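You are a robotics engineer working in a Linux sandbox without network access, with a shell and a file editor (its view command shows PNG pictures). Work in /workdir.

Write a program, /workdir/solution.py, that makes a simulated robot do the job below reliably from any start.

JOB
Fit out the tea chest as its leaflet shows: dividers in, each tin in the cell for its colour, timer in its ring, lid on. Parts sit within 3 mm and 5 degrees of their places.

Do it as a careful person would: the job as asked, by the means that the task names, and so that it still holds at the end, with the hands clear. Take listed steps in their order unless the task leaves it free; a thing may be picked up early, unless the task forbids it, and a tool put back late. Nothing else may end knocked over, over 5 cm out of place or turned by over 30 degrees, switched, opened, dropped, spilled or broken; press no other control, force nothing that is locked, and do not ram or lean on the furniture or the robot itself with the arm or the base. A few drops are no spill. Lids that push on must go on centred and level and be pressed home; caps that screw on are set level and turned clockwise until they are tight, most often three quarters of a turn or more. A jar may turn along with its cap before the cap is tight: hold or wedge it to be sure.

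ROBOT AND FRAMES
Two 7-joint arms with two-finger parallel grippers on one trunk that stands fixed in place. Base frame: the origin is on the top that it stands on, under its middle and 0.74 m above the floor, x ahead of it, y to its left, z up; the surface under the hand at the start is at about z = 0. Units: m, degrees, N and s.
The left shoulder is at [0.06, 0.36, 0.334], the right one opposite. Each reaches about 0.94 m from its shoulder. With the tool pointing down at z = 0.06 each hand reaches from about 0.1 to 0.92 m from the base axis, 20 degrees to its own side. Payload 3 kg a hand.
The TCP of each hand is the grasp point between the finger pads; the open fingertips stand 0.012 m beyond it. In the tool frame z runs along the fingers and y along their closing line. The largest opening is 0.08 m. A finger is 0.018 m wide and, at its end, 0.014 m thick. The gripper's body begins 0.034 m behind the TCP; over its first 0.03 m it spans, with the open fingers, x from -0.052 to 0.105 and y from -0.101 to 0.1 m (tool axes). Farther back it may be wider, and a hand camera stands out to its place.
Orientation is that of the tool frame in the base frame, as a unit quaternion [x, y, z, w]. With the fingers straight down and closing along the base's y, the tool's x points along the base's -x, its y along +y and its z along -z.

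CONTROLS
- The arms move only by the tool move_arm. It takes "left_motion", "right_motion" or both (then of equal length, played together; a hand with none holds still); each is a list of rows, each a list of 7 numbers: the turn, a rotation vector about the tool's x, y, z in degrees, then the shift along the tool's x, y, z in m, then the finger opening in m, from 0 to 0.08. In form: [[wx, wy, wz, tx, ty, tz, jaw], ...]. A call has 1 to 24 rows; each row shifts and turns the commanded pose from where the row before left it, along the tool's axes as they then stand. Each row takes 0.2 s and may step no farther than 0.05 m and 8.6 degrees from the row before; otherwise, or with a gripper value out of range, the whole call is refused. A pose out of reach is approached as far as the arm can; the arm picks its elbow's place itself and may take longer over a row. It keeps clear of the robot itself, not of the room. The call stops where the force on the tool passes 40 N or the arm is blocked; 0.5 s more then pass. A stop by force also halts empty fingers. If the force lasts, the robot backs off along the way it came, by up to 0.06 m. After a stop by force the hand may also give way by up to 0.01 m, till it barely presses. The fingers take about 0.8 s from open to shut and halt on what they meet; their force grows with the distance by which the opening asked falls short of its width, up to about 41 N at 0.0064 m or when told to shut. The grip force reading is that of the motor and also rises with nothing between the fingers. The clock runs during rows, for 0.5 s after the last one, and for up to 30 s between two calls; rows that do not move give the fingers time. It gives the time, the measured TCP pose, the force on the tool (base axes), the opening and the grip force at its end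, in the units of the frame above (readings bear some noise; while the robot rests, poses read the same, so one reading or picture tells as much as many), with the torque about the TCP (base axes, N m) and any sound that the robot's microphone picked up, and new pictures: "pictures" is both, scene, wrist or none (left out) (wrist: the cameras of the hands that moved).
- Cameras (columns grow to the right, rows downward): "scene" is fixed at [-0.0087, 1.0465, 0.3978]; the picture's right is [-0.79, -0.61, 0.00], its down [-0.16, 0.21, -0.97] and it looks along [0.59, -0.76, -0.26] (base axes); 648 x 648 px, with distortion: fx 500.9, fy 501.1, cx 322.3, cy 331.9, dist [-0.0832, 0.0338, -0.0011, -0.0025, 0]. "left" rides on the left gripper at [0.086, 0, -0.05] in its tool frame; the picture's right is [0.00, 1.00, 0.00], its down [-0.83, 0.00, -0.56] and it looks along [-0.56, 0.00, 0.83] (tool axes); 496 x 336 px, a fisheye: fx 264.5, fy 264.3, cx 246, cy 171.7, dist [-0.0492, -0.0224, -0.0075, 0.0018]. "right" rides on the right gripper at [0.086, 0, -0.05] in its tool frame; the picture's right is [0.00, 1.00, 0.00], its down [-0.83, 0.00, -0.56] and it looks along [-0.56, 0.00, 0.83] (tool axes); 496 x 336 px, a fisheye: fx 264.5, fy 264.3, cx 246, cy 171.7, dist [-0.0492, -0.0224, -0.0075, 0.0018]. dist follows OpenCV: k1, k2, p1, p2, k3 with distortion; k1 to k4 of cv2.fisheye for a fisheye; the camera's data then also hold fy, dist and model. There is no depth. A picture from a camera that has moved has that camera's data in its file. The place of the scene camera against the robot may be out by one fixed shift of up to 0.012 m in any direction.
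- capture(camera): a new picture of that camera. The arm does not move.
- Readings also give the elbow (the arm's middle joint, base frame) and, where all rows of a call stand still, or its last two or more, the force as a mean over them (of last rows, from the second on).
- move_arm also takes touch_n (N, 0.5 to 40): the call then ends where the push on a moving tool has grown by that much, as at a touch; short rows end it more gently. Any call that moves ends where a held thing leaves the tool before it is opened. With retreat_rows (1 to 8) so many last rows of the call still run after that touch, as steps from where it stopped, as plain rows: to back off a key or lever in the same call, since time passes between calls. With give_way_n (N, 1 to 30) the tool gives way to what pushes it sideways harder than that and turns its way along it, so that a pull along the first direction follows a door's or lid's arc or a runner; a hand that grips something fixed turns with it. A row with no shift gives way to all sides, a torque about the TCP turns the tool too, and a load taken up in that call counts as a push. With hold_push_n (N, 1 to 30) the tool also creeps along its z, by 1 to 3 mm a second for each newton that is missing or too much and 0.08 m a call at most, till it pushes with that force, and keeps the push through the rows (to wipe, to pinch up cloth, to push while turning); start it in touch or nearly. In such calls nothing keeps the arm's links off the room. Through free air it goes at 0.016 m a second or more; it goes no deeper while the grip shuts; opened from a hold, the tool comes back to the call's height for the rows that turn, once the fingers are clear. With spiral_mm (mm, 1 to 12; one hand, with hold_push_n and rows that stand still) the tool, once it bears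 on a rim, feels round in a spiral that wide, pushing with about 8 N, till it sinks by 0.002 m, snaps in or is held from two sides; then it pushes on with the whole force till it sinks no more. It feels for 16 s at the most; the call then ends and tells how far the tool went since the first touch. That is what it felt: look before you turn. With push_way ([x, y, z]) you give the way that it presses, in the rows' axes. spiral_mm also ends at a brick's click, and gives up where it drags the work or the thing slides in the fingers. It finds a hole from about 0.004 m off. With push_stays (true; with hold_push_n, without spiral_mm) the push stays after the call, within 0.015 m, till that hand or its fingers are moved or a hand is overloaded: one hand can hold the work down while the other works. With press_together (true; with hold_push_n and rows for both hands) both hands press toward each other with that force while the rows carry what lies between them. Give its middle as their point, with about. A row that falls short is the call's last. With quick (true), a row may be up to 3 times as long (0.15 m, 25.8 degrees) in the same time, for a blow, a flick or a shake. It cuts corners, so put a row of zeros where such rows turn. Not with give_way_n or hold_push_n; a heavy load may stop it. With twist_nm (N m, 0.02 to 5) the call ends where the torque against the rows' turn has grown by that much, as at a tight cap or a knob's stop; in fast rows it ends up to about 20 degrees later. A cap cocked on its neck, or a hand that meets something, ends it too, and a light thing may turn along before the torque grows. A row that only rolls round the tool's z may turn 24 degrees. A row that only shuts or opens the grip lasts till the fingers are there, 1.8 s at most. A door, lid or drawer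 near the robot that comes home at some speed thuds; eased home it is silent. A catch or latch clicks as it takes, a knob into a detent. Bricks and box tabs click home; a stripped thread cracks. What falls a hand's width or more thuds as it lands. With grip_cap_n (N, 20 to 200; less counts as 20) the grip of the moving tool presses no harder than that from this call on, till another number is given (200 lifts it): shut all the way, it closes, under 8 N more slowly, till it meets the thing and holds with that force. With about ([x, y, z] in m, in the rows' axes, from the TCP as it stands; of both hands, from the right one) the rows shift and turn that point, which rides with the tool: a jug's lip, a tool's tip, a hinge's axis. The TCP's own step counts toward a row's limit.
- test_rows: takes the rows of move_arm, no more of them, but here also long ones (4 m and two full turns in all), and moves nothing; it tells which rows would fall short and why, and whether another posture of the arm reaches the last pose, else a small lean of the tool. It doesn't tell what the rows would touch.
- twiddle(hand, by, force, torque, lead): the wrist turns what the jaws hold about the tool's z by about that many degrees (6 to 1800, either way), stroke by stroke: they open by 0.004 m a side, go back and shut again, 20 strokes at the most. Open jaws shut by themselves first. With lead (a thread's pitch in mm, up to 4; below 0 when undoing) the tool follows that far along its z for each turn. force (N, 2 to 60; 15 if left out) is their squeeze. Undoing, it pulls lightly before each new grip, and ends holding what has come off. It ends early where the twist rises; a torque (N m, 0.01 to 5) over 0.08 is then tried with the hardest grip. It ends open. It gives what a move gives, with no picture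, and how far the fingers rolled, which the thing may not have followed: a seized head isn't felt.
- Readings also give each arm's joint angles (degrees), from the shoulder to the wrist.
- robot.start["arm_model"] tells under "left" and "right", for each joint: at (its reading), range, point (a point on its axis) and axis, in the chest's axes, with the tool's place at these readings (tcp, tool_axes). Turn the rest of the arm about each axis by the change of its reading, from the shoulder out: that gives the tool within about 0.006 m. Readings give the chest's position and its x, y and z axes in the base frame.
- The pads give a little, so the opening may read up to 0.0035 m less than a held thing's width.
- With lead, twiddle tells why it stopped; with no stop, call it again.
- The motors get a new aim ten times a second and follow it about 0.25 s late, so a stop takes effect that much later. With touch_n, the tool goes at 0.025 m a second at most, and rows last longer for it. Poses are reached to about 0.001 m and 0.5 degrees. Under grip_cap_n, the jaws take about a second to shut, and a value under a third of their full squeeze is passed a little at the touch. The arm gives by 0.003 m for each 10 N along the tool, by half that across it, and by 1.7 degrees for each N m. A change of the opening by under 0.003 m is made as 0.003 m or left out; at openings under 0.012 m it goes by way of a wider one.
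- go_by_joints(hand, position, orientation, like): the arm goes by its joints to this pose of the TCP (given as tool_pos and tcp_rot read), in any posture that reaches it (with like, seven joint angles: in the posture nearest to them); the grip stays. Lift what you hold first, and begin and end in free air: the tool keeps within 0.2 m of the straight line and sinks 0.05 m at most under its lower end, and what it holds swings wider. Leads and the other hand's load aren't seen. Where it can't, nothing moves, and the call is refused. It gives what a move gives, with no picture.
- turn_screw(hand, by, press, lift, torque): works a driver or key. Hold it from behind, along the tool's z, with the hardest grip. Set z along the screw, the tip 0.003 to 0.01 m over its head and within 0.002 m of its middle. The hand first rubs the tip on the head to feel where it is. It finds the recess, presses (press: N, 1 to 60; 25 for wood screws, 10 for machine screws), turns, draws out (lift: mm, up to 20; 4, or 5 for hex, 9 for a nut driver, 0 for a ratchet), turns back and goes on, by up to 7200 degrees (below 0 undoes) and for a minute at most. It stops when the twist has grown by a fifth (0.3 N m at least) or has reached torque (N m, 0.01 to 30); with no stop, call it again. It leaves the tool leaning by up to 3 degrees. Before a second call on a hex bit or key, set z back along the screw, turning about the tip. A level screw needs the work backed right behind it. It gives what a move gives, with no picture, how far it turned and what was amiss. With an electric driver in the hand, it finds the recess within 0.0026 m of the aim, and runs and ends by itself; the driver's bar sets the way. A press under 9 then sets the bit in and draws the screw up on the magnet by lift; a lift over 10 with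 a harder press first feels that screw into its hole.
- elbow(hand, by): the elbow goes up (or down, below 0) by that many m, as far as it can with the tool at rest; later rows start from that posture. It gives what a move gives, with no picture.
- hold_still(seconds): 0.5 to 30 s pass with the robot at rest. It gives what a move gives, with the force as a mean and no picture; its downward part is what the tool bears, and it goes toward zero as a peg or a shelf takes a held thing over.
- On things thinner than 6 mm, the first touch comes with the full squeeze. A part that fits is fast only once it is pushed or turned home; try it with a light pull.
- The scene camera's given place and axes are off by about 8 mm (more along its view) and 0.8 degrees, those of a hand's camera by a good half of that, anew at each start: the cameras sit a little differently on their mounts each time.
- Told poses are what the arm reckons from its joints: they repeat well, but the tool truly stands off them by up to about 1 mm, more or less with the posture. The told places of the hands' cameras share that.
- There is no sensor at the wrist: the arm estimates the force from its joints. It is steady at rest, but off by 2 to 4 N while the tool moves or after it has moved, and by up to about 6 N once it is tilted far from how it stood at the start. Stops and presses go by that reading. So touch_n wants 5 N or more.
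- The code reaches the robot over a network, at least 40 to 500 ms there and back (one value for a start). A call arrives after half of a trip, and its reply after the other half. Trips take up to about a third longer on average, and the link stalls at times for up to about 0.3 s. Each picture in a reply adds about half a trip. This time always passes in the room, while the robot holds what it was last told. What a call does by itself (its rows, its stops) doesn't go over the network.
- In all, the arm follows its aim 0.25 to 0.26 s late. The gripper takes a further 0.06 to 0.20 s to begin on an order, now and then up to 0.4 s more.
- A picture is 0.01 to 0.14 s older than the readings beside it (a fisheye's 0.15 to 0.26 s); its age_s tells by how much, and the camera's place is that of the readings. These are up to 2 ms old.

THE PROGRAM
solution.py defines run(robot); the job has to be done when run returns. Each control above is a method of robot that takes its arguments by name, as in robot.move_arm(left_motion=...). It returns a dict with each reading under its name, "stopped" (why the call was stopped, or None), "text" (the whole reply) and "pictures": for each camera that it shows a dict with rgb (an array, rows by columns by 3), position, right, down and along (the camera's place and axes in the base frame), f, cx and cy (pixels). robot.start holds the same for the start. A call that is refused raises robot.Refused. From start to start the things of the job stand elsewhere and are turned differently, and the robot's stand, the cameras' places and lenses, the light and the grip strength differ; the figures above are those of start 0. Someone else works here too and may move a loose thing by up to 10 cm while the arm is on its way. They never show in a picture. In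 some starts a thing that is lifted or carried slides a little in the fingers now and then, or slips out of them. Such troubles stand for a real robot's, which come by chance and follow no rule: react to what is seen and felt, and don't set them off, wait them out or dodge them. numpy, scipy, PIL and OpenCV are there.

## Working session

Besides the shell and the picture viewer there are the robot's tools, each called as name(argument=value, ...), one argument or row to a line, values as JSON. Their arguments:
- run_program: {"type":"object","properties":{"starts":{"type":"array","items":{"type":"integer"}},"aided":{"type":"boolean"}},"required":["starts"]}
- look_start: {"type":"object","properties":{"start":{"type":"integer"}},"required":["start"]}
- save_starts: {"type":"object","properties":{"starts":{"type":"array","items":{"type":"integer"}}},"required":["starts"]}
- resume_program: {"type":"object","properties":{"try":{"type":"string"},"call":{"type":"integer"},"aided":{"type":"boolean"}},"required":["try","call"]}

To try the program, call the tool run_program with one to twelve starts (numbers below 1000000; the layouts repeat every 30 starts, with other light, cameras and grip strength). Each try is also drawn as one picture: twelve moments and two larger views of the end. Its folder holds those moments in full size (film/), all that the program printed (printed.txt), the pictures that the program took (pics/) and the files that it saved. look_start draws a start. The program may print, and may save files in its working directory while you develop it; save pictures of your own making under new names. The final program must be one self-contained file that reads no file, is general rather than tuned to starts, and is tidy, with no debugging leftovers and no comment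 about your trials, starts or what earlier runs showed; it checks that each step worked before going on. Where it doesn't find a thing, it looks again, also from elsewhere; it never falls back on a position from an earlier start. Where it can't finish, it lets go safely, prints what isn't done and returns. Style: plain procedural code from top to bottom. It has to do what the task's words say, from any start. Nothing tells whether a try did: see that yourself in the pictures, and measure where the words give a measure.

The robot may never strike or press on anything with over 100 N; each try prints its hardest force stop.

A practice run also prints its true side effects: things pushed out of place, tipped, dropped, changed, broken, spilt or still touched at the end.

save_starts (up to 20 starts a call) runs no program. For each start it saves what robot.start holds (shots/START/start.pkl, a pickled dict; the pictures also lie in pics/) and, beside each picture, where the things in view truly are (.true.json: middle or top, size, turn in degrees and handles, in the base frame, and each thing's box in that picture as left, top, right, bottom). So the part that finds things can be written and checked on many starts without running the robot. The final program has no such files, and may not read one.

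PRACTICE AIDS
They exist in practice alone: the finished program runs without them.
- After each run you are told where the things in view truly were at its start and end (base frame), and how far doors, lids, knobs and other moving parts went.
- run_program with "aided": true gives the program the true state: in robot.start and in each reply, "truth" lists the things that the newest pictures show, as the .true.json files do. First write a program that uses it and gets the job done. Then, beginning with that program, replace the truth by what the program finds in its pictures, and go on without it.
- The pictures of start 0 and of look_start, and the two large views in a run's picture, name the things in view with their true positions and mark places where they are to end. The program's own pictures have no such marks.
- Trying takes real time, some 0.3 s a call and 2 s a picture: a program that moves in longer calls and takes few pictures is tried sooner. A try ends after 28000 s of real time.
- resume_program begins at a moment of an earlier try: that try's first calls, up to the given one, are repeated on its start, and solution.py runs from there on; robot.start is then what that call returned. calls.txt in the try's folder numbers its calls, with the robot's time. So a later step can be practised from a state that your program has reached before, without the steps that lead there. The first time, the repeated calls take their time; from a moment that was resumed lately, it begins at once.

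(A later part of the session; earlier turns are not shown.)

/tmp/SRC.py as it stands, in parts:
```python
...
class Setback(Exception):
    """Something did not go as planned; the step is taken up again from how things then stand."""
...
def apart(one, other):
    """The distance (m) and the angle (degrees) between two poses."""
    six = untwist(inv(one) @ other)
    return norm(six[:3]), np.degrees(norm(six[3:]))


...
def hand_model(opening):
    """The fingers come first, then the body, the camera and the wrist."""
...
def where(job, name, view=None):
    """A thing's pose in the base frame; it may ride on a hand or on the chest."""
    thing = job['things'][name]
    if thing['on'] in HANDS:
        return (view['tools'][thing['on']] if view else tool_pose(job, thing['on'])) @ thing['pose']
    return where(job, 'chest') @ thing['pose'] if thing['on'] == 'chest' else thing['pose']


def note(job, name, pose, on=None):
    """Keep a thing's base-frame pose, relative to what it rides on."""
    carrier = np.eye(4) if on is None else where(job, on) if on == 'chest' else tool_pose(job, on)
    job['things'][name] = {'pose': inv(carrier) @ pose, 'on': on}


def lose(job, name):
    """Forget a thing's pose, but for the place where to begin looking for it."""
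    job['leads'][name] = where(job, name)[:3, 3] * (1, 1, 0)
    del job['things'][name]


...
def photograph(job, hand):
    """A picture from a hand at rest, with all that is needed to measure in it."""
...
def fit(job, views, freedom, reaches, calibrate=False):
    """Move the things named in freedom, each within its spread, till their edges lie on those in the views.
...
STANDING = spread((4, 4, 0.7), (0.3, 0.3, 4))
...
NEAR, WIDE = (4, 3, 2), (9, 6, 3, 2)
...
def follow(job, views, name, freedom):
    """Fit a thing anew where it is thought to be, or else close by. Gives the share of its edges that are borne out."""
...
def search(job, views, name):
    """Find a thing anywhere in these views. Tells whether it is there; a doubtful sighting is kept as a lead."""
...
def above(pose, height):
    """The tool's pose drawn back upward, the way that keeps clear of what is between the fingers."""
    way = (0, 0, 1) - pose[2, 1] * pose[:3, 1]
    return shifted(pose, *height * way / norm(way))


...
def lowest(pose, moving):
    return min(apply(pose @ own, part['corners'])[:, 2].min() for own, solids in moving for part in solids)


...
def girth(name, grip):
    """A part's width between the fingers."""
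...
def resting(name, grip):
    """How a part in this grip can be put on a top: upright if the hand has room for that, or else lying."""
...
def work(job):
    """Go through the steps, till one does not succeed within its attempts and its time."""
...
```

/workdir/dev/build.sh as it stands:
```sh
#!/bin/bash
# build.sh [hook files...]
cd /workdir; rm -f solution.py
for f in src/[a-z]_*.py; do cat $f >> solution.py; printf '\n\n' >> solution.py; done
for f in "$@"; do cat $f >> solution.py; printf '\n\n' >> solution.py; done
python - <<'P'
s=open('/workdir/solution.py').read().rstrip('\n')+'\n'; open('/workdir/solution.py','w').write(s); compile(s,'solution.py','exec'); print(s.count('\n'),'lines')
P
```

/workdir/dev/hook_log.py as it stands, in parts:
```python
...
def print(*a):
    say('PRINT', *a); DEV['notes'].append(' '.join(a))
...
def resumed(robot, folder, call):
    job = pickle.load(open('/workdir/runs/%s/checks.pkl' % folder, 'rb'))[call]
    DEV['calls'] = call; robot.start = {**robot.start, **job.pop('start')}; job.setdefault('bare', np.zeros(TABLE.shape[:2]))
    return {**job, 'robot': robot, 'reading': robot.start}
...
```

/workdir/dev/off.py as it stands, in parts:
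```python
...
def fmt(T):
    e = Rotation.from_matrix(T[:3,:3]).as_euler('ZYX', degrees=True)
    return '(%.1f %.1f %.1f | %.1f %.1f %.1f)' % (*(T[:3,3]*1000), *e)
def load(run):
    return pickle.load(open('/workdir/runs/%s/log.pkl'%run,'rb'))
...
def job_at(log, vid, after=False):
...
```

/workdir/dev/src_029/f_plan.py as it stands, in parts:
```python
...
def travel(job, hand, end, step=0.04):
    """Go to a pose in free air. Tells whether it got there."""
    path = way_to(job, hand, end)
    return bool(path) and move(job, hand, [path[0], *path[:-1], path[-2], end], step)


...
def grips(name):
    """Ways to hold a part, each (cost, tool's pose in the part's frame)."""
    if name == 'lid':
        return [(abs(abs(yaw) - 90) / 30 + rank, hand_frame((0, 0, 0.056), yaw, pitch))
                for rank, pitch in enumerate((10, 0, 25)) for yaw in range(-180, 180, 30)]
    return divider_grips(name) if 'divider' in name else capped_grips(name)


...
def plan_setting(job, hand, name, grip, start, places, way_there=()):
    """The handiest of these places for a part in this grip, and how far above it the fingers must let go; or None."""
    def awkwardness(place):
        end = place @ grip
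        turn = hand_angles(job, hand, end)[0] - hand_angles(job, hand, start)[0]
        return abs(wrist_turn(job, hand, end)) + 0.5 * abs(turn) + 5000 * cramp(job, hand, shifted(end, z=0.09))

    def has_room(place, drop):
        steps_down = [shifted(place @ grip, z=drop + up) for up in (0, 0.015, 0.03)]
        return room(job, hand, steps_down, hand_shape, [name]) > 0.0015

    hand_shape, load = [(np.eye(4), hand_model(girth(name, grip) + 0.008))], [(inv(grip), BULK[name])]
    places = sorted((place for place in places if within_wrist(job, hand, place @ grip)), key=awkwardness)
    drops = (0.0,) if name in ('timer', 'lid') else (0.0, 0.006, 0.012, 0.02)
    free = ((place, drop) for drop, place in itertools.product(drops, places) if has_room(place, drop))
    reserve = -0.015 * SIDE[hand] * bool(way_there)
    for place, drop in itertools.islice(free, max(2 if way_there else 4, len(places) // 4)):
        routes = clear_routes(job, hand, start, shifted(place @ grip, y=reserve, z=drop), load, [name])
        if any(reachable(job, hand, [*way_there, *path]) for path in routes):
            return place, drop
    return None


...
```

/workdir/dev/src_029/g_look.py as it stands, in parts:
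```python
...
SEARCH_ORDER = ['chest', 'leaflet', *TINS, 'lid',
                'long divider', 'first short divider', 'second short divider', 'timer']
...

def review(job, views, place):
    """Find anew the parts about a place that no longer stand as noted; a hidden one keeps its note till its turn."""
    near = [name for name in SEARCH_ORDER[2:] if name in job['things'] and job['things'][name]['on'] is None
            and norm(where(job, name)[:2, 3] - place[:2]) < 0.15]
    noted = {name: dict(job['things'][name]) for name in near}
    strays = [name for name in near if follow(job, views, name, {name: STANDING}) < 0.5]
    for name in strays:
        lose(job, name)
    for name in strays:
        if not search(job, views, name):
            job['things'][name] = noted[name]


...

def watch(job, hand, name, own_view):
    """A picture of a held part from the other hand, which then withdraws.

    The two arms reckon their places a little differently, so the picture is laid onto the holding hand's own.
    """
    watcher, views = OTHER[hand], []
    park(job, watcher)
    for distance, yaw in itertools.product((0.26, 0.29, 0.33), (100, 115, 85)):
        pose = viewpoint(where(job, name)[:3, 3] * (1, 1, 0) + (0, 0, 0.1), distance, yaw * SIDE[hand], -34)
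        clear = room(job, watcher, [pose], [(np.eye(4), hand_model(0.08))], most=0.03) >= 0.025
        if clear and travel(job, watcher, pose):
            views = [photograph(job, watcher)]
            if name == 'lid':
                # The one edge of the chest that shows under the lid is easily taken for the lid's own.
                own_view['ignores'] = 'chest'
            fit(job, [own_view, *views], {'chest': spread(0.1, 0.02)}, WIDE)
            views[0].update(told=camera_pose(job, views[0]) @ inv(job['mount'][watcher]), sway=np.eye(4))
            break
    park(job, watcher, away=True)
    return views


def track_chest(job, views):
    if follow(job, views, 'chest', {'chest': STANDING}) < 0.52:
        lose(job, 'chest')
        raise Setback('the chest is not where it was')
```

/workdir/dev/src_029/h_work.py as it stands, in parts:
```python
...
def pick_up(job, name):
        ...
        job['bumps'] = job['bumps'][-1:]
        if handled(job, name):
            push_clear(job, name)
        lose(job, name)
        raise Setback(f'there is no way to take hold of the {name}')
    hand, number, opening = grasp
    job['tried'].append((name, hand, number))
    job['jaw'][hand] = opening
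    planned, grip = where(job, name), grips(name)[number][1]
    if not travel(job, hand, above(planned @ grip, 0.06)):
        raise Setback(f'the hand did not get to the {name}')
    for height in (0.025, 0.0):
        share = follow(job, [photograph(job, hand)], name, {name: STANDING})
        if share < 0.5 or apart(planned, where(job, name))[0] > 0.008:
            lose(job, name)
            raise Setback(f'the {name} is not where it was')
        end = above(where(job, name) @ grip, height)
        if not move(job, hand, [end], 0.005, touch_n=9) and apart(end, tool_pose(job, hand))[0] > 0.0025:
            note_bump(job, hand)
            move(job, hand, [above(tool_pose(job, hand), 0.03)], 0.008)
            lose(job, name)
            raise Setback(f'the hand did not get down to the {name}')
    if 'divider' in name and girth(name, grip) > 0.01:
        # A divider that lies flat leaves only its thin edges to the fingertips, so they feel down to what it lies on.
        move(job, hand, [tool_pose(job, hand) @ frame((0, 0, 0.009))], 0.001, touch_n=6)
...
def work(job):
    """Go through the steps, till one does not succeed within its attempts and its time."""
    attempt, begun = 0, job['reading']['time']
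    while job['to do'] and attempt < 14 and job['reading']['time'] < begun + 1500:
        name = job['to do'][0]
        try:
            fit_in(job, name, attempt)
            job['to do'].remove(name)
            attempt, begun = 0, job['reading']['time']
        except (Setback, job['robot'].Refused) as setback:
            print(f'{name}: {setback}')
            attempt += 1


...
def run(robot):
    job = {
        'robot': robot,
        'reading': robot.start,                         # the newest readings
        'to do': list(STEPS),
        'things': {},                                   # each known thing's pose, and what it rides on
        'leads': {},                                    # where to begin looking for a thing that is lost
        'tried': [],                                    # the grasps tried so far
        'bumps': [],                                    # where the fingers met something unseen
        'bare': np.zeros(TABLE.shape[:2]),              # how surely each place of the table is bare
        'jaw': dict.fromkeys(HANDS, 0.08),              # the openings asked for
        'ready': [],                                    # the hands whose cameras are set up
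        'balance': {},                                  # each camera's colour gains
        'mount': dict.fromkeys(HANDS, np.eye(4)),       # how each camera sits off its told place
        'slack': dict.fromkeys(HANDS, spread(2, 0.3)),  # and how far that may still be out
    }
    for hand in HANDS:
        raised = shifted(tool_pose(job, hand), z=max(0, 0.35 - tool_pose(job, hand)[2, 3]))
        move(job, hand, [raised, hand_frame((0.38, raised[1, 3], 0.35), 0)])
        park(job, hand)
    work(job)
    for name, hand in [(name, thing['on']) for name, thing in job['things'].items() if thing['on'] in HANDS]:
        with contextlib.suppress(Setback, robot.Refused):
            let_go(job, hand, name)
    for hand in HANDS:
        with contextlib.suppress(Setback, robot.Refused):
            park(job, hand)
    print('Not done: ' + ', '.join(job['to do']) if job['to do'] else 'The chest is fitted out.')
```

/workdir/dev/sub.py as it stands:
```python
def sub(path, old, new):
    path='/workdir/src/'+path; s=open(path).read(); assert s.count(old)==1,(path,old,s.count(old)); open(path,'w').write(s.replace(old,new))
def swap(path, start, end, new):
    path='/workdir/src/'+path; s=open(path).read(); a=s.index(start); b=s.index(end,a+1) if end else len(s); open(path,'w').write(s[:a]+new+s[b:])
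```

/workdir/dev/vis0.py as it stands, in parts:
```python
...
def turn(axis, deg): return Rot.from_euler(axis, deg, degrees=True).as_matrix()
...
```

View /workdir/v/o.png

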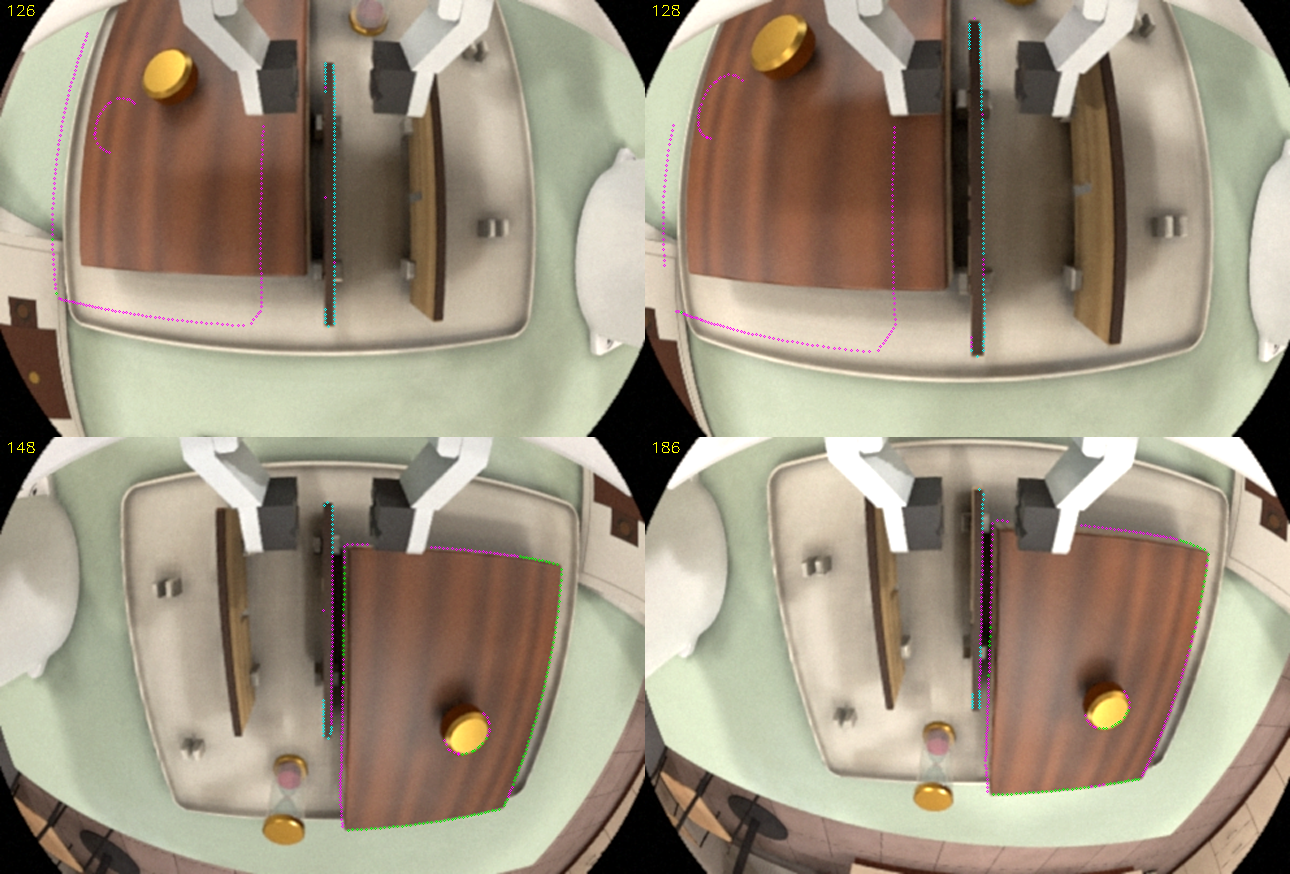

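```bash
cd /workdir && grep -v -E "agreement|joints| fit " runs/030_start102/trace.txt | awk '$1>=285' | cut -c1-260 | head -32; echo; grep -v -E "agreement|joints| fit " runs/030_start103/trace.txt | awk '$1>=600' | cut -c1-170 | head -40
```

```text
285  SAB green tin 17 27 (-74.1 11.5 130.6 | 131.8 21.4 20.5)
285  PRINT green tin: dropped on purpose
285 > green tin 2 t=575 real 925
294  search [288, 291, 294] green tin 0.82 (195.4 354.4 36.9 | -11.8 -14.0 94.9)
294  - pick_up
527  plan_grasp right #633 cramp 0 s12 [171. -16.  -5.] open 0.080
532  !! right None {'right hand out of reach, approached as far as the arm can': "row 6 (row 6: the arm would meet the robot's body; short by 0.005 m and 0.0 degrees)"} [1.7, 3.5, 0.0] [0.1937, 0.3126, 0.0921] 0.0799
532  move short right by (-1.8 -0.1 -11.7 | 0.8 -0.2 0.0) 
532  note_bump (193.7 312.6 92.1 | -8.6 16.1 -174.9)
533  PRINT green tin: the hand did not get down to the green tin
533 > green tin 3 t=663 real 1183
541  travel FAILED left (112.3 458.5 291.9 | 127.7 -10.0 180.0)
544  travel FAILED left (151.2 408.2 312.8 | 127.7 -22.0 180.0)
547  travel FAILED left (97.3 477.9 346.6 | 127.7 -10.0 180.0)
550  travel FAILED left (143.5 418.3 371.4 | 127.7 -22.0 180.0)
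556  travel FAILED left (104.4 257.7 291.9 | -132.3 -10.0 -180.0)
559  travel FAILED left (147.1 304.7 312.8 | -132.3 -22.0 -180.0)
559  travel FAILED left (87.8 239.5 346.6 | -132.3 -10.0 -180.0)
562  travel FAILED left (138.6 295.3 371.4 | -132.3 -22.0 -180.0)
562  search [553] green tin 0.54 NO
565  travel FAILED left (142.3 424.6 200.7 | 126.8 -10.0 -180.0)
568  travel FAILED left (168.5 389.7 215.0 | 126.8 -22.0 -180.0)
571  travel FAILED left (127.5 444.3 255.4 | 126.8 -10.0 -180.0)
574  travel FAILED left (160.9 399.8 273.7 | 126.8 -22.0 -180.0)
580  travel FAILED left (134.6 286.7 200.7 | -133.2 -10.0 180.0)
583  travel FAILED left (164.5 318.6 215.0 | -133.2 -22.0 -180.0)
586  travel FAILED left (117.8 268.7 255.4 | -133.2 -10.0 180.0)
589  travel FAILED left (155.9 309.3 273.7 | -133.2 -22.0 -180.0)
589  search [577] green tin 0.76 (193.5 353.9 33.3 | -11.4 -14.7 96.1)
589  - pick_up
873  push_clear green tin
873  PRINT green tin: there is no way to take hold of the green tin

600  !! right None {'heard': 'thud'} [1.4, -1.4, 1.0] [0.3635, -0.386, 0.1675] 0.0598
600  SAB timer 8 26 (361.1 67.5 99.1 | 115.5 0.0 0.2)
600  PRINT timer: dropped on purpose
600 > timer 1 t=1087 real 1561
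609  search [603, 606, 609] timer 0.88 (344.2 -434.7 15.8 | -65.6 0.0 89.9)
609  - pick_up
669  plan_grasp right #420 cramp 0 s0 [24. 15.  0.] open 0.044
675  !! right  TOUCH; the commanded pose now lies on the row's line, as fa  [-0.1, -0.3, 0.7] [0.3435, -0.4346, 0.0326] 0.0437
675  move short right by (2.6 -0.3 -12.1 | 0.0 -0.0 0.1) 
675  note_bump (343.5 -434.6 32.6 | -155.0 -15.0 -179.9)
676  PRINT timer: the hand did not get down to the timer
676 > timer 2 t=1140 real 1637
685  search [679, 682, 685] timer 0.91 (342.9 -432.5 16.5 | -65.6 0.0 89.9)
685  - pick_up
742  plan_grasp right #948 cramp 0 s0 [24. 30.  0.] open 0.044
749  set_jaw 0.0246
752  hand_over False (-0.1 3.8 63.5 | 89.5 -61.1 0.5)
754  PRINT timer: there is no way to a free place for the timer
754 > timer 3 t=1208 real 1745
757  hand_over False (-0.2 3.9 63.1 | 89.2 -61.3 0.7)
757  PRINT timer: there is no way to a free place for the timer
757 > timer 4 t=1216 real 1759
760  hand_over False (-0.1 3.9 63.2 | 89.0 -61.3 1.0)
760  PRINT timer: there is no way to a free place for the timer
760 > timer 5 t=1224 real 1773
761  hand_over False (-0.2 3.8 63.2 | 89.1 -61.3 0.9)
761  PRINT timer: there is no way to a free place for the timer
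761 > timer 6 t=1224 real 1775
764  hand_over False (-0.1 3.9 63.1 | 88.9 -61.2 1.1)
764  PRINT timer: there is no way to a free place for the timer
764 > timer 7 t=1233 real 1790
767  hand_over False (-0.1 3.8 63.1 | 89.0 -61.3 1.0)
767  PRINT timer: there is no way to a free place for the timer
767 > timer 8 t=1240 real 1804
768  hand_over False (-0.1 3.8 63.2 | 89.0 -61.2 1.0)
768  PRINT timer: there is no way to a free place for the timer
768 > timer 9 t=1240 real 1806
771  hand_over False (-0.2 3.8 63.1 | 89.0 -61.4 1.0)
771  PRINT timer: there is no way to a free place for the timer
771 > timer 10 t=1250 real 1821
```

```bash
cd /workdir/dev && cat > tneigh.py <<'P'
from off import *
import re, os
out=[]
for d in sys.argv[1:]:
    run=os.path.basename(d.rstrip('/'))
    try: log=load(run)
    except Exception as x: continue
    lines=open('/workdir/runs/%s/trace.txt'%run).read().split('\n'); want=0; ids=[]
    for l in lines:
        if 'plan_grasp' in l: want=2
        elif '>' in l[:6] or 'line_up' in l: want=0
        m=re.search(r' fit \[(\d+)\] ([a-z ]+) \d',l)
        if m and want: ids.append((int(m[1]),m[2],want)); want-=1
    for vid,name,k in ids:
        job,v=job_at(log,vid)
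        for n,t in job['things'].items():
            if n!=name and t['on'] is None and n not in('chest','leaflet') and norm(t['pose'][:2,3]-where(job,name)[:2,3])<0.17:
                p=t['pose']; t0=time.time(); c,s=fit(job,[v],{n:STANDING},NEAR)[n]; dd=apart(p,t['pose'])[0]; t['pose']=p; v['sway']=np.eye(4)
                out.append((run,vid,k,name,n,c,s,dd,time.time()-t0))
pickle.dump(out,open('/tmp/neigh_%s.pkl'%os.getpid(),'wb'))
P
rm -f /tmp/neigh_*.pkl; (python tneigh.py ../runs/026_start* &  python tneigh.py ../runs/028_start* ../runs/030_start* ; wait) ; python - <<'P'
import pickle,glob,numpy as np
o=sum((pickle.load(open(f,'rb')) for f in glob.glob('/tmp/neigh_*.pkl')),[])
print(len(o),'mean time',np.mean([x[-1] for x in o]))
for kind in ('tin','divider','lid','timer'):
    s=np.array([(x[5],x[6]) for x in o if kind in x[4]]); m=s[:,0]>=40
    print(kind,len(s),m.sum(),np.histogram(s[m,1],np.arange(0,1.11,.1))[0])
for x in sorted(o):
    if x[5]>=40 and x[6]<0.4: print(x[0],x[1],x[2],x[3][:12],'|',x[4],x[5],'%.2f'%x[6])
P
```

```text
961 mean time 0.03998642136477531
tin 494 415 [  0   1   2   5   8  15  19  44 106 151  64]
divider 169 169 [ 0  0  0  2  0  0  8 27 72 60  0]
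lid 163 160 [ 2  1  1  0  1 10 15 48 32 42  8]
timer 135 55 [ 0  0  0  0  0  0  1  4 18 27  5]
026_start79 322 1 blue tin | black tin 79 0.35
026_start87 245 1 red tin | green tin 50 0.38
026_start88 298 1 blue tin | black tin 56 0.34
028_start94 131 2 first short  | lid 228 0.18
028_start94 133 1 first short  | lid 178 0.23
028_start96 133 2 first short  | second short divider 155 0.38
028_start96 135 1 first short  | second short divider 182 0.34
028_start98 257 1 red tin | green tin 42 0.38
030_start103 284 2 green tin | black tin 97 0.30
030_start103 286 1 green tin | black tin 135 0.26
030_start103 315 1 blue tin | black tin 105 0.19
030_start92 126 2 first short  | lid 174 0.03
030_start92 128 1 first short  | lid 152 0.01
030_start98 234 1 red tin | green tin 44 0.36
```

```bash
cd /workdir/dev && cat tspots.py; python - <<'P'
from off import *
c=pickle.load(open('/workdir/runs/030_start103/checks.pkl','rb')); job=c[757]
g=inv(job['things']['timer']['pose']); a=resting('timer',g)
print(fmt(g), 'lowest', lowest(a@g,[(np.eye(4),hand_model(girth('timer',g)+0.008))]), (a@g)[2,2])
P
```

```text
from tplan import *
import re
import os
# spots for the lid (normal grip) at the lid step, tin at the red tin step, timer
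for d in sorted(glob.glob('/workdir/runs/026_start*')):
    run=os.path.basename(d); tr=open(d+'/trace.txt').read(); line=run
    for name,hand,n in (('long divider','right',20),('red tin','left',6),('timer','right',1411),('timer','right',6),('lid','right',9)):
        call=int(re.search(r'(\d+) > '+name+' 0',tr).group(1)) if name!='long divider' else int(re.search(r'(\d+) +- pick_up',tr).group(1))
        job=fake(run,call); g=grips(name)[n][1]; T=tool_pose(job,hand); job['things'][name]={'pose':inv(g),'on':hand}
        t=time.time(); S=spots(job,hand,name,g); s=plan_setting(job,hand,name,g,T,S)
        line+=' | %s %d %s'%(name[:5],len(S),'%.2f %.2f %s'%(*s[0][:2,3],'up' if s[0][2,2]>0.9 else 'lying') if s else 'NONE')
    print(line,flush=True)
(-0.2 3.9 63.1 | 89.2 -61.3 0.7) lowest 0.001337958228701027 -0.8769878589919488
```

```bash
cd /workdir && cat dev/sub.py; cat dev/h_x.py; python - <<'P'
def rep(f,a,b):
    s=open(f).read(); assert s.count(a)==1,(f,a,s.count(a)); open(f,'w').write(s.replace(a,b))
rep('src/f_plan.py',"""    drops = (0.0,) if name in ('timer', 'lid') else (0.0, 0.006, 0.012, 0.02)""",
"""    drops = (0.0, 0.003) if name in ('timer', 'lid') else (0.0, 0.006, 0.012, 0.02)""")
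rep('src/g_look.py','''def review(job, views, place):
    """Find anew the parts about a place that no longer stand as noted; a hidden one keeps its note till its turn."""
    near = [name for name in SEARCH_ORDER[2:] if name in job['things'] and job['things'][name]['on'] is None
            and norm(where(job, name)[:2, 3] - place[:2]) < 0.15]
''','''def parts_near(job, place):
    return [name for name in SEARCH_ORDER[2:] if name in job['things'] and job['things'][name]['on'] is None
            and norm(where(job, name)[:2, 3] - place[:2]) < 0.18]


def review(job, views, place):
    """Find anew the parts about a place that no longer stand as noted; a hidden one keeps its note till its turn."""
    near = parts_near(job, place)
''')
rep('src/g_look.py','''def watch(job, hand, name, own_view):''','''def look_closely(job, hand, name):
    """Fit a part anew from just above it, and see that it and its neighbours still stand as noted.

    What was in doubt before and has been found again at the same place is there, however badly it shows from here.
    """
    views = [photograph(job, hand)]
    for each in parts_near(job, where(job, name)[:3, 3]):
        noted = where(job, each)
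        if each == name:
            there = follow(job, views, name, {name: STANDING}) >= 0.5 and apart(noted, where(job, name))[0] < 0.008
        else:
            count, share = fit(job, views, {each: STANDING}, NEAR)[each]
            there = count < 40 or share >= 0.3
        if each != name or not there:
            note(job, each, noted)
        if not there and not any(other == each and apart(pose, noted)[0] < 0.005 for other, pose in job['doubts']):
            job['doubts'].append((each, noted))
            lose(job, name)
            raise Setback(f'the {each} is not where it was')


def watch(job, hand, name, own_view):''')
rep('src/h_work.py','''    planned, grip = where(job, name), grips(name)[number][1]
    if not travel(job, hand, above(planned @ grip, 0.06)):
        raise Setback(f'the hand did not get to the {name}')
    for height in (0.025, 0.0):
        share = follow(job, [photograph(job, hand)], name, {name: STANDING})
        if share < 0.5 or apart(planned, where(job, name))[0] > 0.008:
            lose(job, name)
            raise Setback(f'the {name} is not where it was')
''','''    grip = grips(name)[number][1]
    if not travel(job, hand, above(where(job, name) @ grip, 0.06)):
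        raise Setback(f'the hand did not get to the {name}')
    for height in (0.025, 0.0):
        look_closely(job, hand, name)
''')
rep('src/h_work.py','''        'tried': [],  ''','''        'doubts': [],                                   # the parts and poses that a close look did not bear out
        'tried': [],  ''')
P
awk 'length>120 {print FILENAME": "FNR}' src/*.py; sed -n 118,135p runs/030_start92/calls.txt | cut -c1-140
```

```text
def sub(path, old, new):
    path='/workdir/src/'+path; s=open(path).read(); assert s.count(old)==1,(path,old,s.count(old)); open(path,'w').write(s.replace(old,new))
def swap(path, start, end, new):
    path='/workdir/src/'+path; s=open(path).read(); a=s.index(start); b=s.index(end,a+1) if end else len(s); open(path,'w').write(s[:a]+new+s[b:])
def dev_run(robot):
    job = {'robot': robot, 'reading': robot.start, 'to do': list(STEPS), 'things': {}, 'leads': {}, 'tried': [], 'ready': [],
           'jaw': dict.fromkeys(HANDS, 0.08), 'mount': dict.fromkeys(HANDS, np.eye(4)), 'bare': np.zeros(TABLE.shape[:2])}
    for hand in HANDS:
        raised = shifted(tool_pose(job, hand), z=max(0, 0.35 - tool_pose(job, hand)[2, 3]))
        move(job, hand, [raised, hand_frame((0.38, raised[1, 3], 0.35), 0)])
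        park(job, hand)
    move(job, 'right', [hand_frame((0.42, -0.4, 0.3), 45), hand_frame((0.33, -0.1, 0.25), 90, 20)])
    for aside, r, z in ((45, .34, .34), (45, .65, .34), (70, .48, .34), (70, .7, .34), (90, .48, .34), (90, .7, .34), (110, .48, .34), (110, .7, .34), (135, .48, .34), (135, .7, .34)):
        pose = frame([*shoulder(job, 'left'), 0], aside) @ hand_frame((r, 0, z), -45)
        ok = move(job, 'left', [pose]); out = []
        for x, pitch in ((0.29, 25), (0.29, 46), (0.33, 32)):
            lo, hi = 0.05, 0.45
            for _ in range(6):
                mid = (lo + hi) / 2
                if reachable(job, 'right', [hand_frame((x, 0.0, 0.15), 92, pitch), hand_frame((x, mid, 0.15), 92, pitch)]): lo = mid
                else: hi = mid
            out.append(round(lo, 3))
        say(aside, r, ok, np.round(job['reading']['left_joint angles'][:4]), out)
118 251.5 s capture
119 251.9 s test_rows
120 257.4 s move_arm
121 258.6 s move_arm
122 258.9 s test_rows
123 259.1 s test_rows
124 259.3 s test_rows
125 264.5 s move_arm
126 264.6 s capture
127 267.4 s move_arm
128 267.6 s capture
129 269.4 s move_arm
130 271.2 s move_arm
131 271.4 s test_rows
132 275.6 s move_arm
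133 275.7 s capture
134 276.1 s test_rows
135 280.7 s move_arm
```

```bash
cd /workdir && cat > dev/h_res.py <<'P'
def dev_run(robot):
    job = resumed(robot, '030_start92', 118); job['doubts'] = []
    job['to do'] = job['to do'][:2]
    work(job)
    print('left', str(job['to do']))
P
dev/build.sh dev/hook_log.py dev/h_res.py
```

```text
1749 lines
```

resume_program(
  try="030_start92",
  call=118,
  aided=true,
)

```text
start 92: the program ran to its end; ended at 549 s after 148 calls; force stops 0; side effects: none; picture: runs/031_start92/film.png
truly, at the start (base frame, m): tea chest middle [0.338, -0.039, 0.031], turned -87.0 degrees; long divider middle [0.232, -0.408, 0.029], turned -78.0 degrees; short divider middle [0.272, -0.356, 0.029], turned 12.0 degrees; short divider middle [0.321, -0.346, 0.029], turned 12.0 degrees; red tea tin middle [0.426, 0.318, 0.041], turned -78.0 degrees; green tea tin middle [0.32, 0.347, 0.041], turned -161.0 degrees; blue tea tin middle [0.446, 0.224, 0.041], turned -78.0 degrees; yellow tea tin middle [0.253, 0.306, 0.041], turned 10.0 degrees; black tea tin middle [0.369, 0.174, 0.041], turned -58.0 degrees; orange tea tin middle [0.262, 0.185, 0.041], turned -78.0 degrees; sand timer middle [0.32, -0.469, 0.039], turned -78.0 degrees; tea chest lid middle [0.431, -0.355, 0.034], turned -78.0 degrees; tea chest leaflet middle [0.596, -0.066, 0.133], turned -90.0 degrees; parts tray middle [0.345, 0.265, 0.007], turned -78.0 degrees; instant coffee jar lid middle [0.92, 0.22, 0.256], turned 180.0 degrees; parts tray middle [0.357, -0.381, 0.01], turned -78.0 degrees
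truly, at the end (base frame, m): tea chest middle [0.338, -0.039, 0.031], turned -87.0 degrees; long divider middle [0.336, -0.015, 0.035], turned 93.0 degrees; short divider middle [0.338, -0.045, 0.035], turned 93.0 degrees; short divider middle [0.335, 0.015, 0.035], turned 93.0 degrees; red tea tin middle [0.426, 0.318, 0.041], turned -78.0 degrees; green tea tin middle [0.32, 0.347, 0.041], turned -161.0 degrees; blue tea tin middle [0.446, 0.224, 0.041], turned -78.0 degrees; yellow tea tin middle [0.253, 0.306, 0.041], turned 10.0 degrees; black tea tin middle [0.369, 0.174, 0.041], turned -58.0 degrees; orange tea tin middle [0.262, 0.185, 0.041], turned -78.0 degrees; sand timer middle [0.319, -0.469, 0.039], turned -78.0 degrees; tea chest lid middle [0.41, -0.385, 0.034], turned -77.0 degrees; tea chest leaflet middle [0.596, -0.066, 0.133], turned -90.0 degrees; parts tray middle [0.357, -0.381, 0.01], turned -78.0 degrees
2 setbacks; ['left []']
```

```bash
cd /workdir && grep -v -E "agreement|joints" runs/031_start92/trace.txt | cut -c1-130 | head -45
```

```text
118 > first short divider 0 t=252 real 326
118  - pick_up
123  plan_grasp right #7 cramp 9 s27 [-78.  32.   0.] open 0.022
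126  PRINT first short divider: the lid is not where it was
126 > first short divider 1 t=264 real 342
135  fit [129, 132, 135] lid 0.14 d(4.0 10.1 -0.2 | -2.0 -0.1 0.0)
135  fit [129, 132, 135] second short divider 0.89 d(0.3 0.1 0.4 | 0.1 0.0 0.0)
135  fit [129, 132, 135] timer 0.90 d(-0.1 -0.1 0.1 | -0.1 -0.0 0.0)
135  search [129, 132, 135] lid 0.68 (408.5 -385.8 3.2 | 102.3 0.2 0.3)
135  search [129, 132, 135] first short divider 0.89 (319.4 -346.6 2.9 | 102.1 0.0 -0.1)
135  - pick_up
140  plan_grasp right #60 cramp 0 s54 [102.  54.  -0.] open 0.022
144  fit [144] first short divider 0.42 d(-0.7 -0.8 0.0 | -0.1 -0.0 0.0)
144  PRINT first short divider: the first short divider is not where it was
144 > first short divider 2 t=301 real 391
154  fit [148, 151, 154] lid 0.69 d(-0.0 -0.2 0.1 | -0.0 0.0 0.1)
154  fit [148, 151, 154] second short divider 0.90 d(-0.1 -0.1 0.0 | 0.0 -0.0 0.0)
154  fit [148, 151, 154] timer 0.93 d(0.0 -0.0 -0.1 | -0.0 -0.0 0.0)
154  search [148, 151, 154] first short divider 0.88 (319.6 -346.7 2.7 | 102.1 0.0 -0.0)
154  - pick_up
159  plan_grasp right #58 cramp 15 s54 [102.  46.  -0.] open 0.022
163  fit [163] first short divider 0.37 d(-0.7 -0.5 0.0 | -0.3 -0.0 0.0)
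165  fit [165] first short divider 0.35 d(-0.0 -0.8 -0.1 | -0.2 -0.0 0.0)
167  set_jaw 0.0040
169  - line_up
179  watch 176 (-0.4 0.1 0.3 | 0.0 -0.1 0.1)
179  fit [172, 176] chest 0.89 d(-0.2 0.4 -0.0 | 0.1 -0.2 0.0)
179  fit [172, 176] first short divider 0.94 d(-0.4 -0.8 0.7 | 0.2 0.1 -0.0)
183  fit [183] chest 0.93 d(-0.3 -0.2 -0.3 | 0.0 -0.0 0.0)
185  settle (-30.1 0.2 66.0 | -90.1 -0.0 -0.1)
185  - lower
195  lower (-30.4 0.4 30.4 | -89.8 -0.1 -0.4) F [0.0, -0.5, -0.2]
197  - check
201  fit [201] chest 0.87 d(0.7 -0.5 0.0 | -0.0 0.2 -0.1)
201  fit [201] first short divider 0.72 d(0.0 0.3 -0.1 | 0.0 0.0 -0.2)
201 > second short divider 0 t=424 real 618
201  - pick_up
207  plan_grasp right #7 cramp 46 s27 [-78.  32.  -0.] open 0.022
210  fit [210] second short divider 0.82 d(-0.7 0.1 0.0 | 0.1 -0.0 -0.0)
212  fit [212] second short divider 0.98 d(0.0 -0.1 0.0 | 0.1 0.0 -0.0)
214  set_jaw 0.0036
216  - line_up
229  watch 225 (-0.3 -0.2 0.2 | 0.1 -0.1 0.0)
229  fit [220, 225] chest 0.92 d(-0.4 -0.0 0.1 | 0.0 0.0 0.2)
229  fit [220, 225] second short divider 0.92 d(1.1 -0.0 0.2 | 0.1 -0.2 -0.2)
```

```bash
cd /workdir && python - <<'P'
import glob,re,collections,numpy as np
S=collections.defaultdict(list)
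for f in sorted(glob.glob('runs/02[2-9]_*/trace.txt')+glob.glob('runs/03*/trace.txt')):
    phase='start'; step=''
    L=open(f).read().split('\n')
    for i,l in enumerate(L):
        m=re.match(r' *\d+ +- (\w+)',l)
        if m: phase=m[1]
        m=re.match(r' *\d+ > ([a-z ]+) \d',l)
        if m: phase='stock'; step=m[1]
        kind=lambda n: 'tin' if 'tin' in n else 'divider' if 'divider' in n else n
        m=re.search(r'calibrate \[.*\] \d+ ([\d.]+)',l)
        if m: S['calibrate'].append((float(m[1]),f))
        m=re.search(r' fit \[([\d, ]+)\] ([a-z ]+) ([\d.]+) d',l)
        if m and phase in('line_up','check','pick_up'):
            s=float(m[3]); n=re.search(r'REFIT \[.*\] '+m[2]+r' ([\d.]+)',L[i+1])
            if n: s=float(n[1])
            S['%s %s (step %s) %dv'%(phase,kind(m[2]),kind(step),min(2,m[1].count(',')+1))].append((s,f))
for k in sorted(S):
    v=sorted(S[k]); a=np.array([x[0] for x in v]); print('%-44s n=%3d med %.2f  low:'%(k,len(a),np.median(a)),' '.join('%.2f(%s)'%(s,f[5:8]+'/'+f.split('start')[1].split('/')[0]) for s,f in v[:4]))
P
```

```text
calibrate                                    n=121 med 0.84  low: 0.57(022/53) 0.58(022/53) 0.58(022/53) 0.59(022/53)
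check chest (step divider) 1v                n=133 med 0.80  low: 0.71(024/69) 0.71(026/78) 0.72(028/97) 0.72(028/99)
check chest (step divider) 2v                n=  1 med 0.80  low: 0.80(031/92)
check chest (step lid) 2v                    n= 31 med 0.92  low: 0.67(028/96) 0.71(028/99) 0.73(026/87) 0.81(025/71)
check chest (step timer) 1v                  n= 31 med 0.81  low: 0.71(024/69) 0.71(028/99) 0.73(026/81) 0.76(025/75)
check chest (step timer) 2v                  n=  7 med 0.82  low: 0.76(028/93) 0.80(028/94) 0.82(025/67) 0.82(026/80)
check chest (step tin) 1v                    n=256 med 0.80  low: 0.66(024/69) 0.67(024/69) 0.67(024/69) 0.68(024/69)
check divider (step divider) 1v              n=133 med 0.80  low: 0.43(031/92) 0.55(028/92) 0.56(028/98) 0.57(024/66)
check divider (step divider) 2v              n=  1 med 0.67  low: 0.67(031/92)
check lid (step lid) 2v                      n= 31 med 0.89  low: 0.76(028/99) 0.77(028/94) 0.77(030/98) 0.78(025/76)
line_up chest (step divider) 1v              n=146 med 0.91  low: 0.75(024/66) 0.80(028/94) 0.81(024/64) 0.82(024/66)
line_up chest (step divider) 2v              n=147 med 0.90  low: 0.81(026/81) 0.82(022/54) 0.82(025/75) 0.82(026/87)
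line_up chest (step lid) 2v                  n= 34 med 0.84  low: 0.64(026/82) 0.70(026/88) 0.72(028/99) 0.74(024/64)
line_up chest (step timer) 1v                n= 70 med 0.84  low: 0.48(025/66) 0.49(025/66) 0.54(025/66) 0.64(026/81)
line_up chest (step tin) 1v                  n=524 med 0.93  low: 0.52(024/70) 0.53(028/95) 0.56(028/94) 0.61(026/89)
line_up divider (step divider) 2v            n=147 med 0.89  low: 0.76(022/57) 0.76(022/57) 0.77(022/57) 0.77(022/57)
line_up lid (step lid) 2v                    n= 34 med 0.78  low: 0.62(024/64) 0.62(026/81) 0.67(026/82) 0.68(026/83)
line_up timer (step timer) 1v                n= 36 med 0.80  low: 0.36(024/70) 0.53(024/69) 0.54(026/79) 0.56(026/81)
line_up tin (step tin) 1v                    n=524 med 0.93  low: 0.00(026/85) 0.00(026/85) 0.47(024/70) 0.52(024/70)
pick_up divider (step ) 1v                   n= 12 med 0.86  low: 0.63(027/91) 0.71(027/91) 0.73(029/101) 0.74(029/101)
pick_up divider (step divider) 1v            n=309 med 0.83  low: 0.26(022/56) 0.26(030/92) 0.33(030/92) 0.34(030/92)
pick_up divider (step divider) 2v            n=  2 med 0.85  low: 0.80(025/75) 0.91(025/75)
pick_up lid (step lid) 1v                    n=113 med 0.70  low: 0.44(028/99) 0.52(026/78) 0.55(028/93) 0.56(024/64)
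pick_up timer (step timer) 1v                n=237 med 0.79  low: 0.35(028/94) 0.44(024/67) 0.46(030/98) 0.47(024/67)
pick_up timer (step timer) 2v                n=  6 med 0.80  low: 0.00(024/70) 0.75(028/93) 0.77(026/80) 0.83(030/98)
pick_up tin (step ) 1v                       n=  8 med 0.90  low: 0.84(027/91) 0.86(027/90) 0.88(029/101) 0.90(027/90)
pick_up tin (step tin) 1v                    n=739 med 0.88  low: 0.00(024/65) 0.00(025/75) 0.00(028/99) 0.02(025/73)
pick_up tin (step tin) 2v                    n= 19 med 0.93  low: 0.84(028/99) 0.86(028/96) 0.89(025/73) 0.90(028/97)
```

```bash
cd /workdir && python - <<'P'
import sys; sys.path.insert(0,'dev')
from sub import *
swap('g_look.py','def look_closely','def watch','''def newly_in_doubt(job, name, noted):
    """Keep the noted pose of a thing that a look has not borne out, and tell whether to seek it anew.

    What has been sought in this step and found again at the same place is there, however badly it shows.
    """
    sought = any(other == name and apart(pose, noted)[0] < 0.005 for other, pose in job['doubts'])
    job['doubts'].append((name, noted))
    note(job, name, noted)
    return not sought


def look_closely(job, hand, name):
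    """Fit a part anew from just above it, and see that it and its neighbours still stand as noted."""
    views = [photograph(job, hand)]
    for each in parts_near(job, where(job, name)[:3, 3]):
        noted = where(job, each)
        if each == name:
            there = follow(job, views, name, {name: STANDING}) >= 0.5 and apart(noted, where(job, name))[0] < 0.008
        else:
            count, share = fit(job, views, {each: STANDING}, NEAR)[each]
            there = count < 40 or share >= 0.3
            note(job, each, noted)
        if not there and newly_in_doubt(job, each, noted):
            lose(job, name)
            raise Setback(f'the {each} is not where it was')


''')
sub('g_look.py',"""    if follow(job, views, 'chest', {'chest': STANDING}) < 0.52:
        lose""","""    noted = where(job, 'chest')
    if follow(job, views, 'chest', {'chest': STANDING}) < 0.52 and newly_in_doubt(job, 'chest', noted):
        lose""")
sub('h_work.py',"""            attempt, begun = 0, job['reading']['time']
        except""","""            attempt, begun, job['doubts'] = 0, job['reading']['time'], []
        except""")
sub('h_work.py',"# the parts and poses that a close look did not bear out","# the things and poses that a look did not bear out")
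P
awk 'length>120 {print FILENAME": "FNR}' src/*.py; dev/build.sh; python dev/lint.py | head -20; tail -42 solution.py; grep -n -i -E "start [0-9]|trial|debug|todo|open\(|pickle|DEV" solution.py
```

```text
1635 lines
undefined top name
undefined top solids
undefined top part
undefined top x
undefined top y
undefined top z
undefined top xs
undefined top ys
undefined top top
unused lathe grown
unused chest_model ring
unused tin_model bulges
unused develop total
unused scene without
unused slopes view
unused fit things
unused fit borne_out
unused candidates points
unused guesses middle
unused search others

def let_go(job, hand, name):
    """Put a held part on the bare table or, failing that, on whatever bears it up under the parked hand."""
    with contextlib.suppress(Setback):
        put_down(job, hand, name)
    if load_of(job, hand):
        here = tool_pose(job, hand)
        if not feel_down(job, hand, shifted(here, z=-lowest(here, load_of(job, hand)) - 0.008)):
            note(job, name, where(job, name))
            set_jaw(job, hand, job['reading'][hand + '_gripper_width'] + 0.018)
            rise(job, hand, 0.05)


def run(robot):
    job = {
        'robot': robot,
        'reading': robot.start,                         # the newest readings
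        'to do': list(STEPS),
        'things': {},                                   # each known thing's pose, and what it rides on
        'leads': {},                                    # where to begin looking for a thing that is lost
        'doubts': [],                                   # the things and poses that a look did not bear out
        'tried': [],                                    # the grasps tried so far
        'bumps': [],                                    # where the fingers met something unseen
        'bare': np.zeros(TABLE.shape[:2]),              # how surely each place of the table is bare
        'jaw': dict.fromkeys(HANDS, 0.08),              # the openings asked for
        'ready': [],                                    # the hands whose cameras are set up
        'balance': {},                                  # each camera's colour gains
        'mount': dict.fromkeys(HANDS, np.eye(4)),       # how each camera sits off its told place
        'slack': dict.fromkeys(HANDS, spread(2, 0.3)),  # and how far that may still be out
    }
    for hand in HANDS:
        raised = shifted(tool_pose(job, hand), z=max(0, 0.35 - tool_pose(job, hand)[2, 3]))
        move(job, hand, [raised, hand_frame((0.38, raised[1, 3], 0.35), 0)])
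        park(job, hand)
    work(job)
    for name, hand in [(name, thing['on']) for name, thing in job['things'].items() if thing['on'] in HANDS]:
        with contextlib.suppress(Setback, robot.Refused):
            let_go(job, hand, name)
    for hand in HANDS:
        with contextlib.suppress(Setback, robot.Refused):
            park(job, hand)
    print('Not done: ' + ', '.join(job['to do']) if job['to do'] else 'The chest is fitted out.')
96:    """Standard deviations for the six parts of a twist."""
288:    return develop(job, view)
291:def develop(job, view):
```

```bash
cd /workdir && rm -rf dev/src_032 && cp -r src dev/src_032 && cp solution.py dev/final_032.py && md5sum solution.py
```

```text
bd1a8119b8919b7506062471f4a5bff7  solution.py
```

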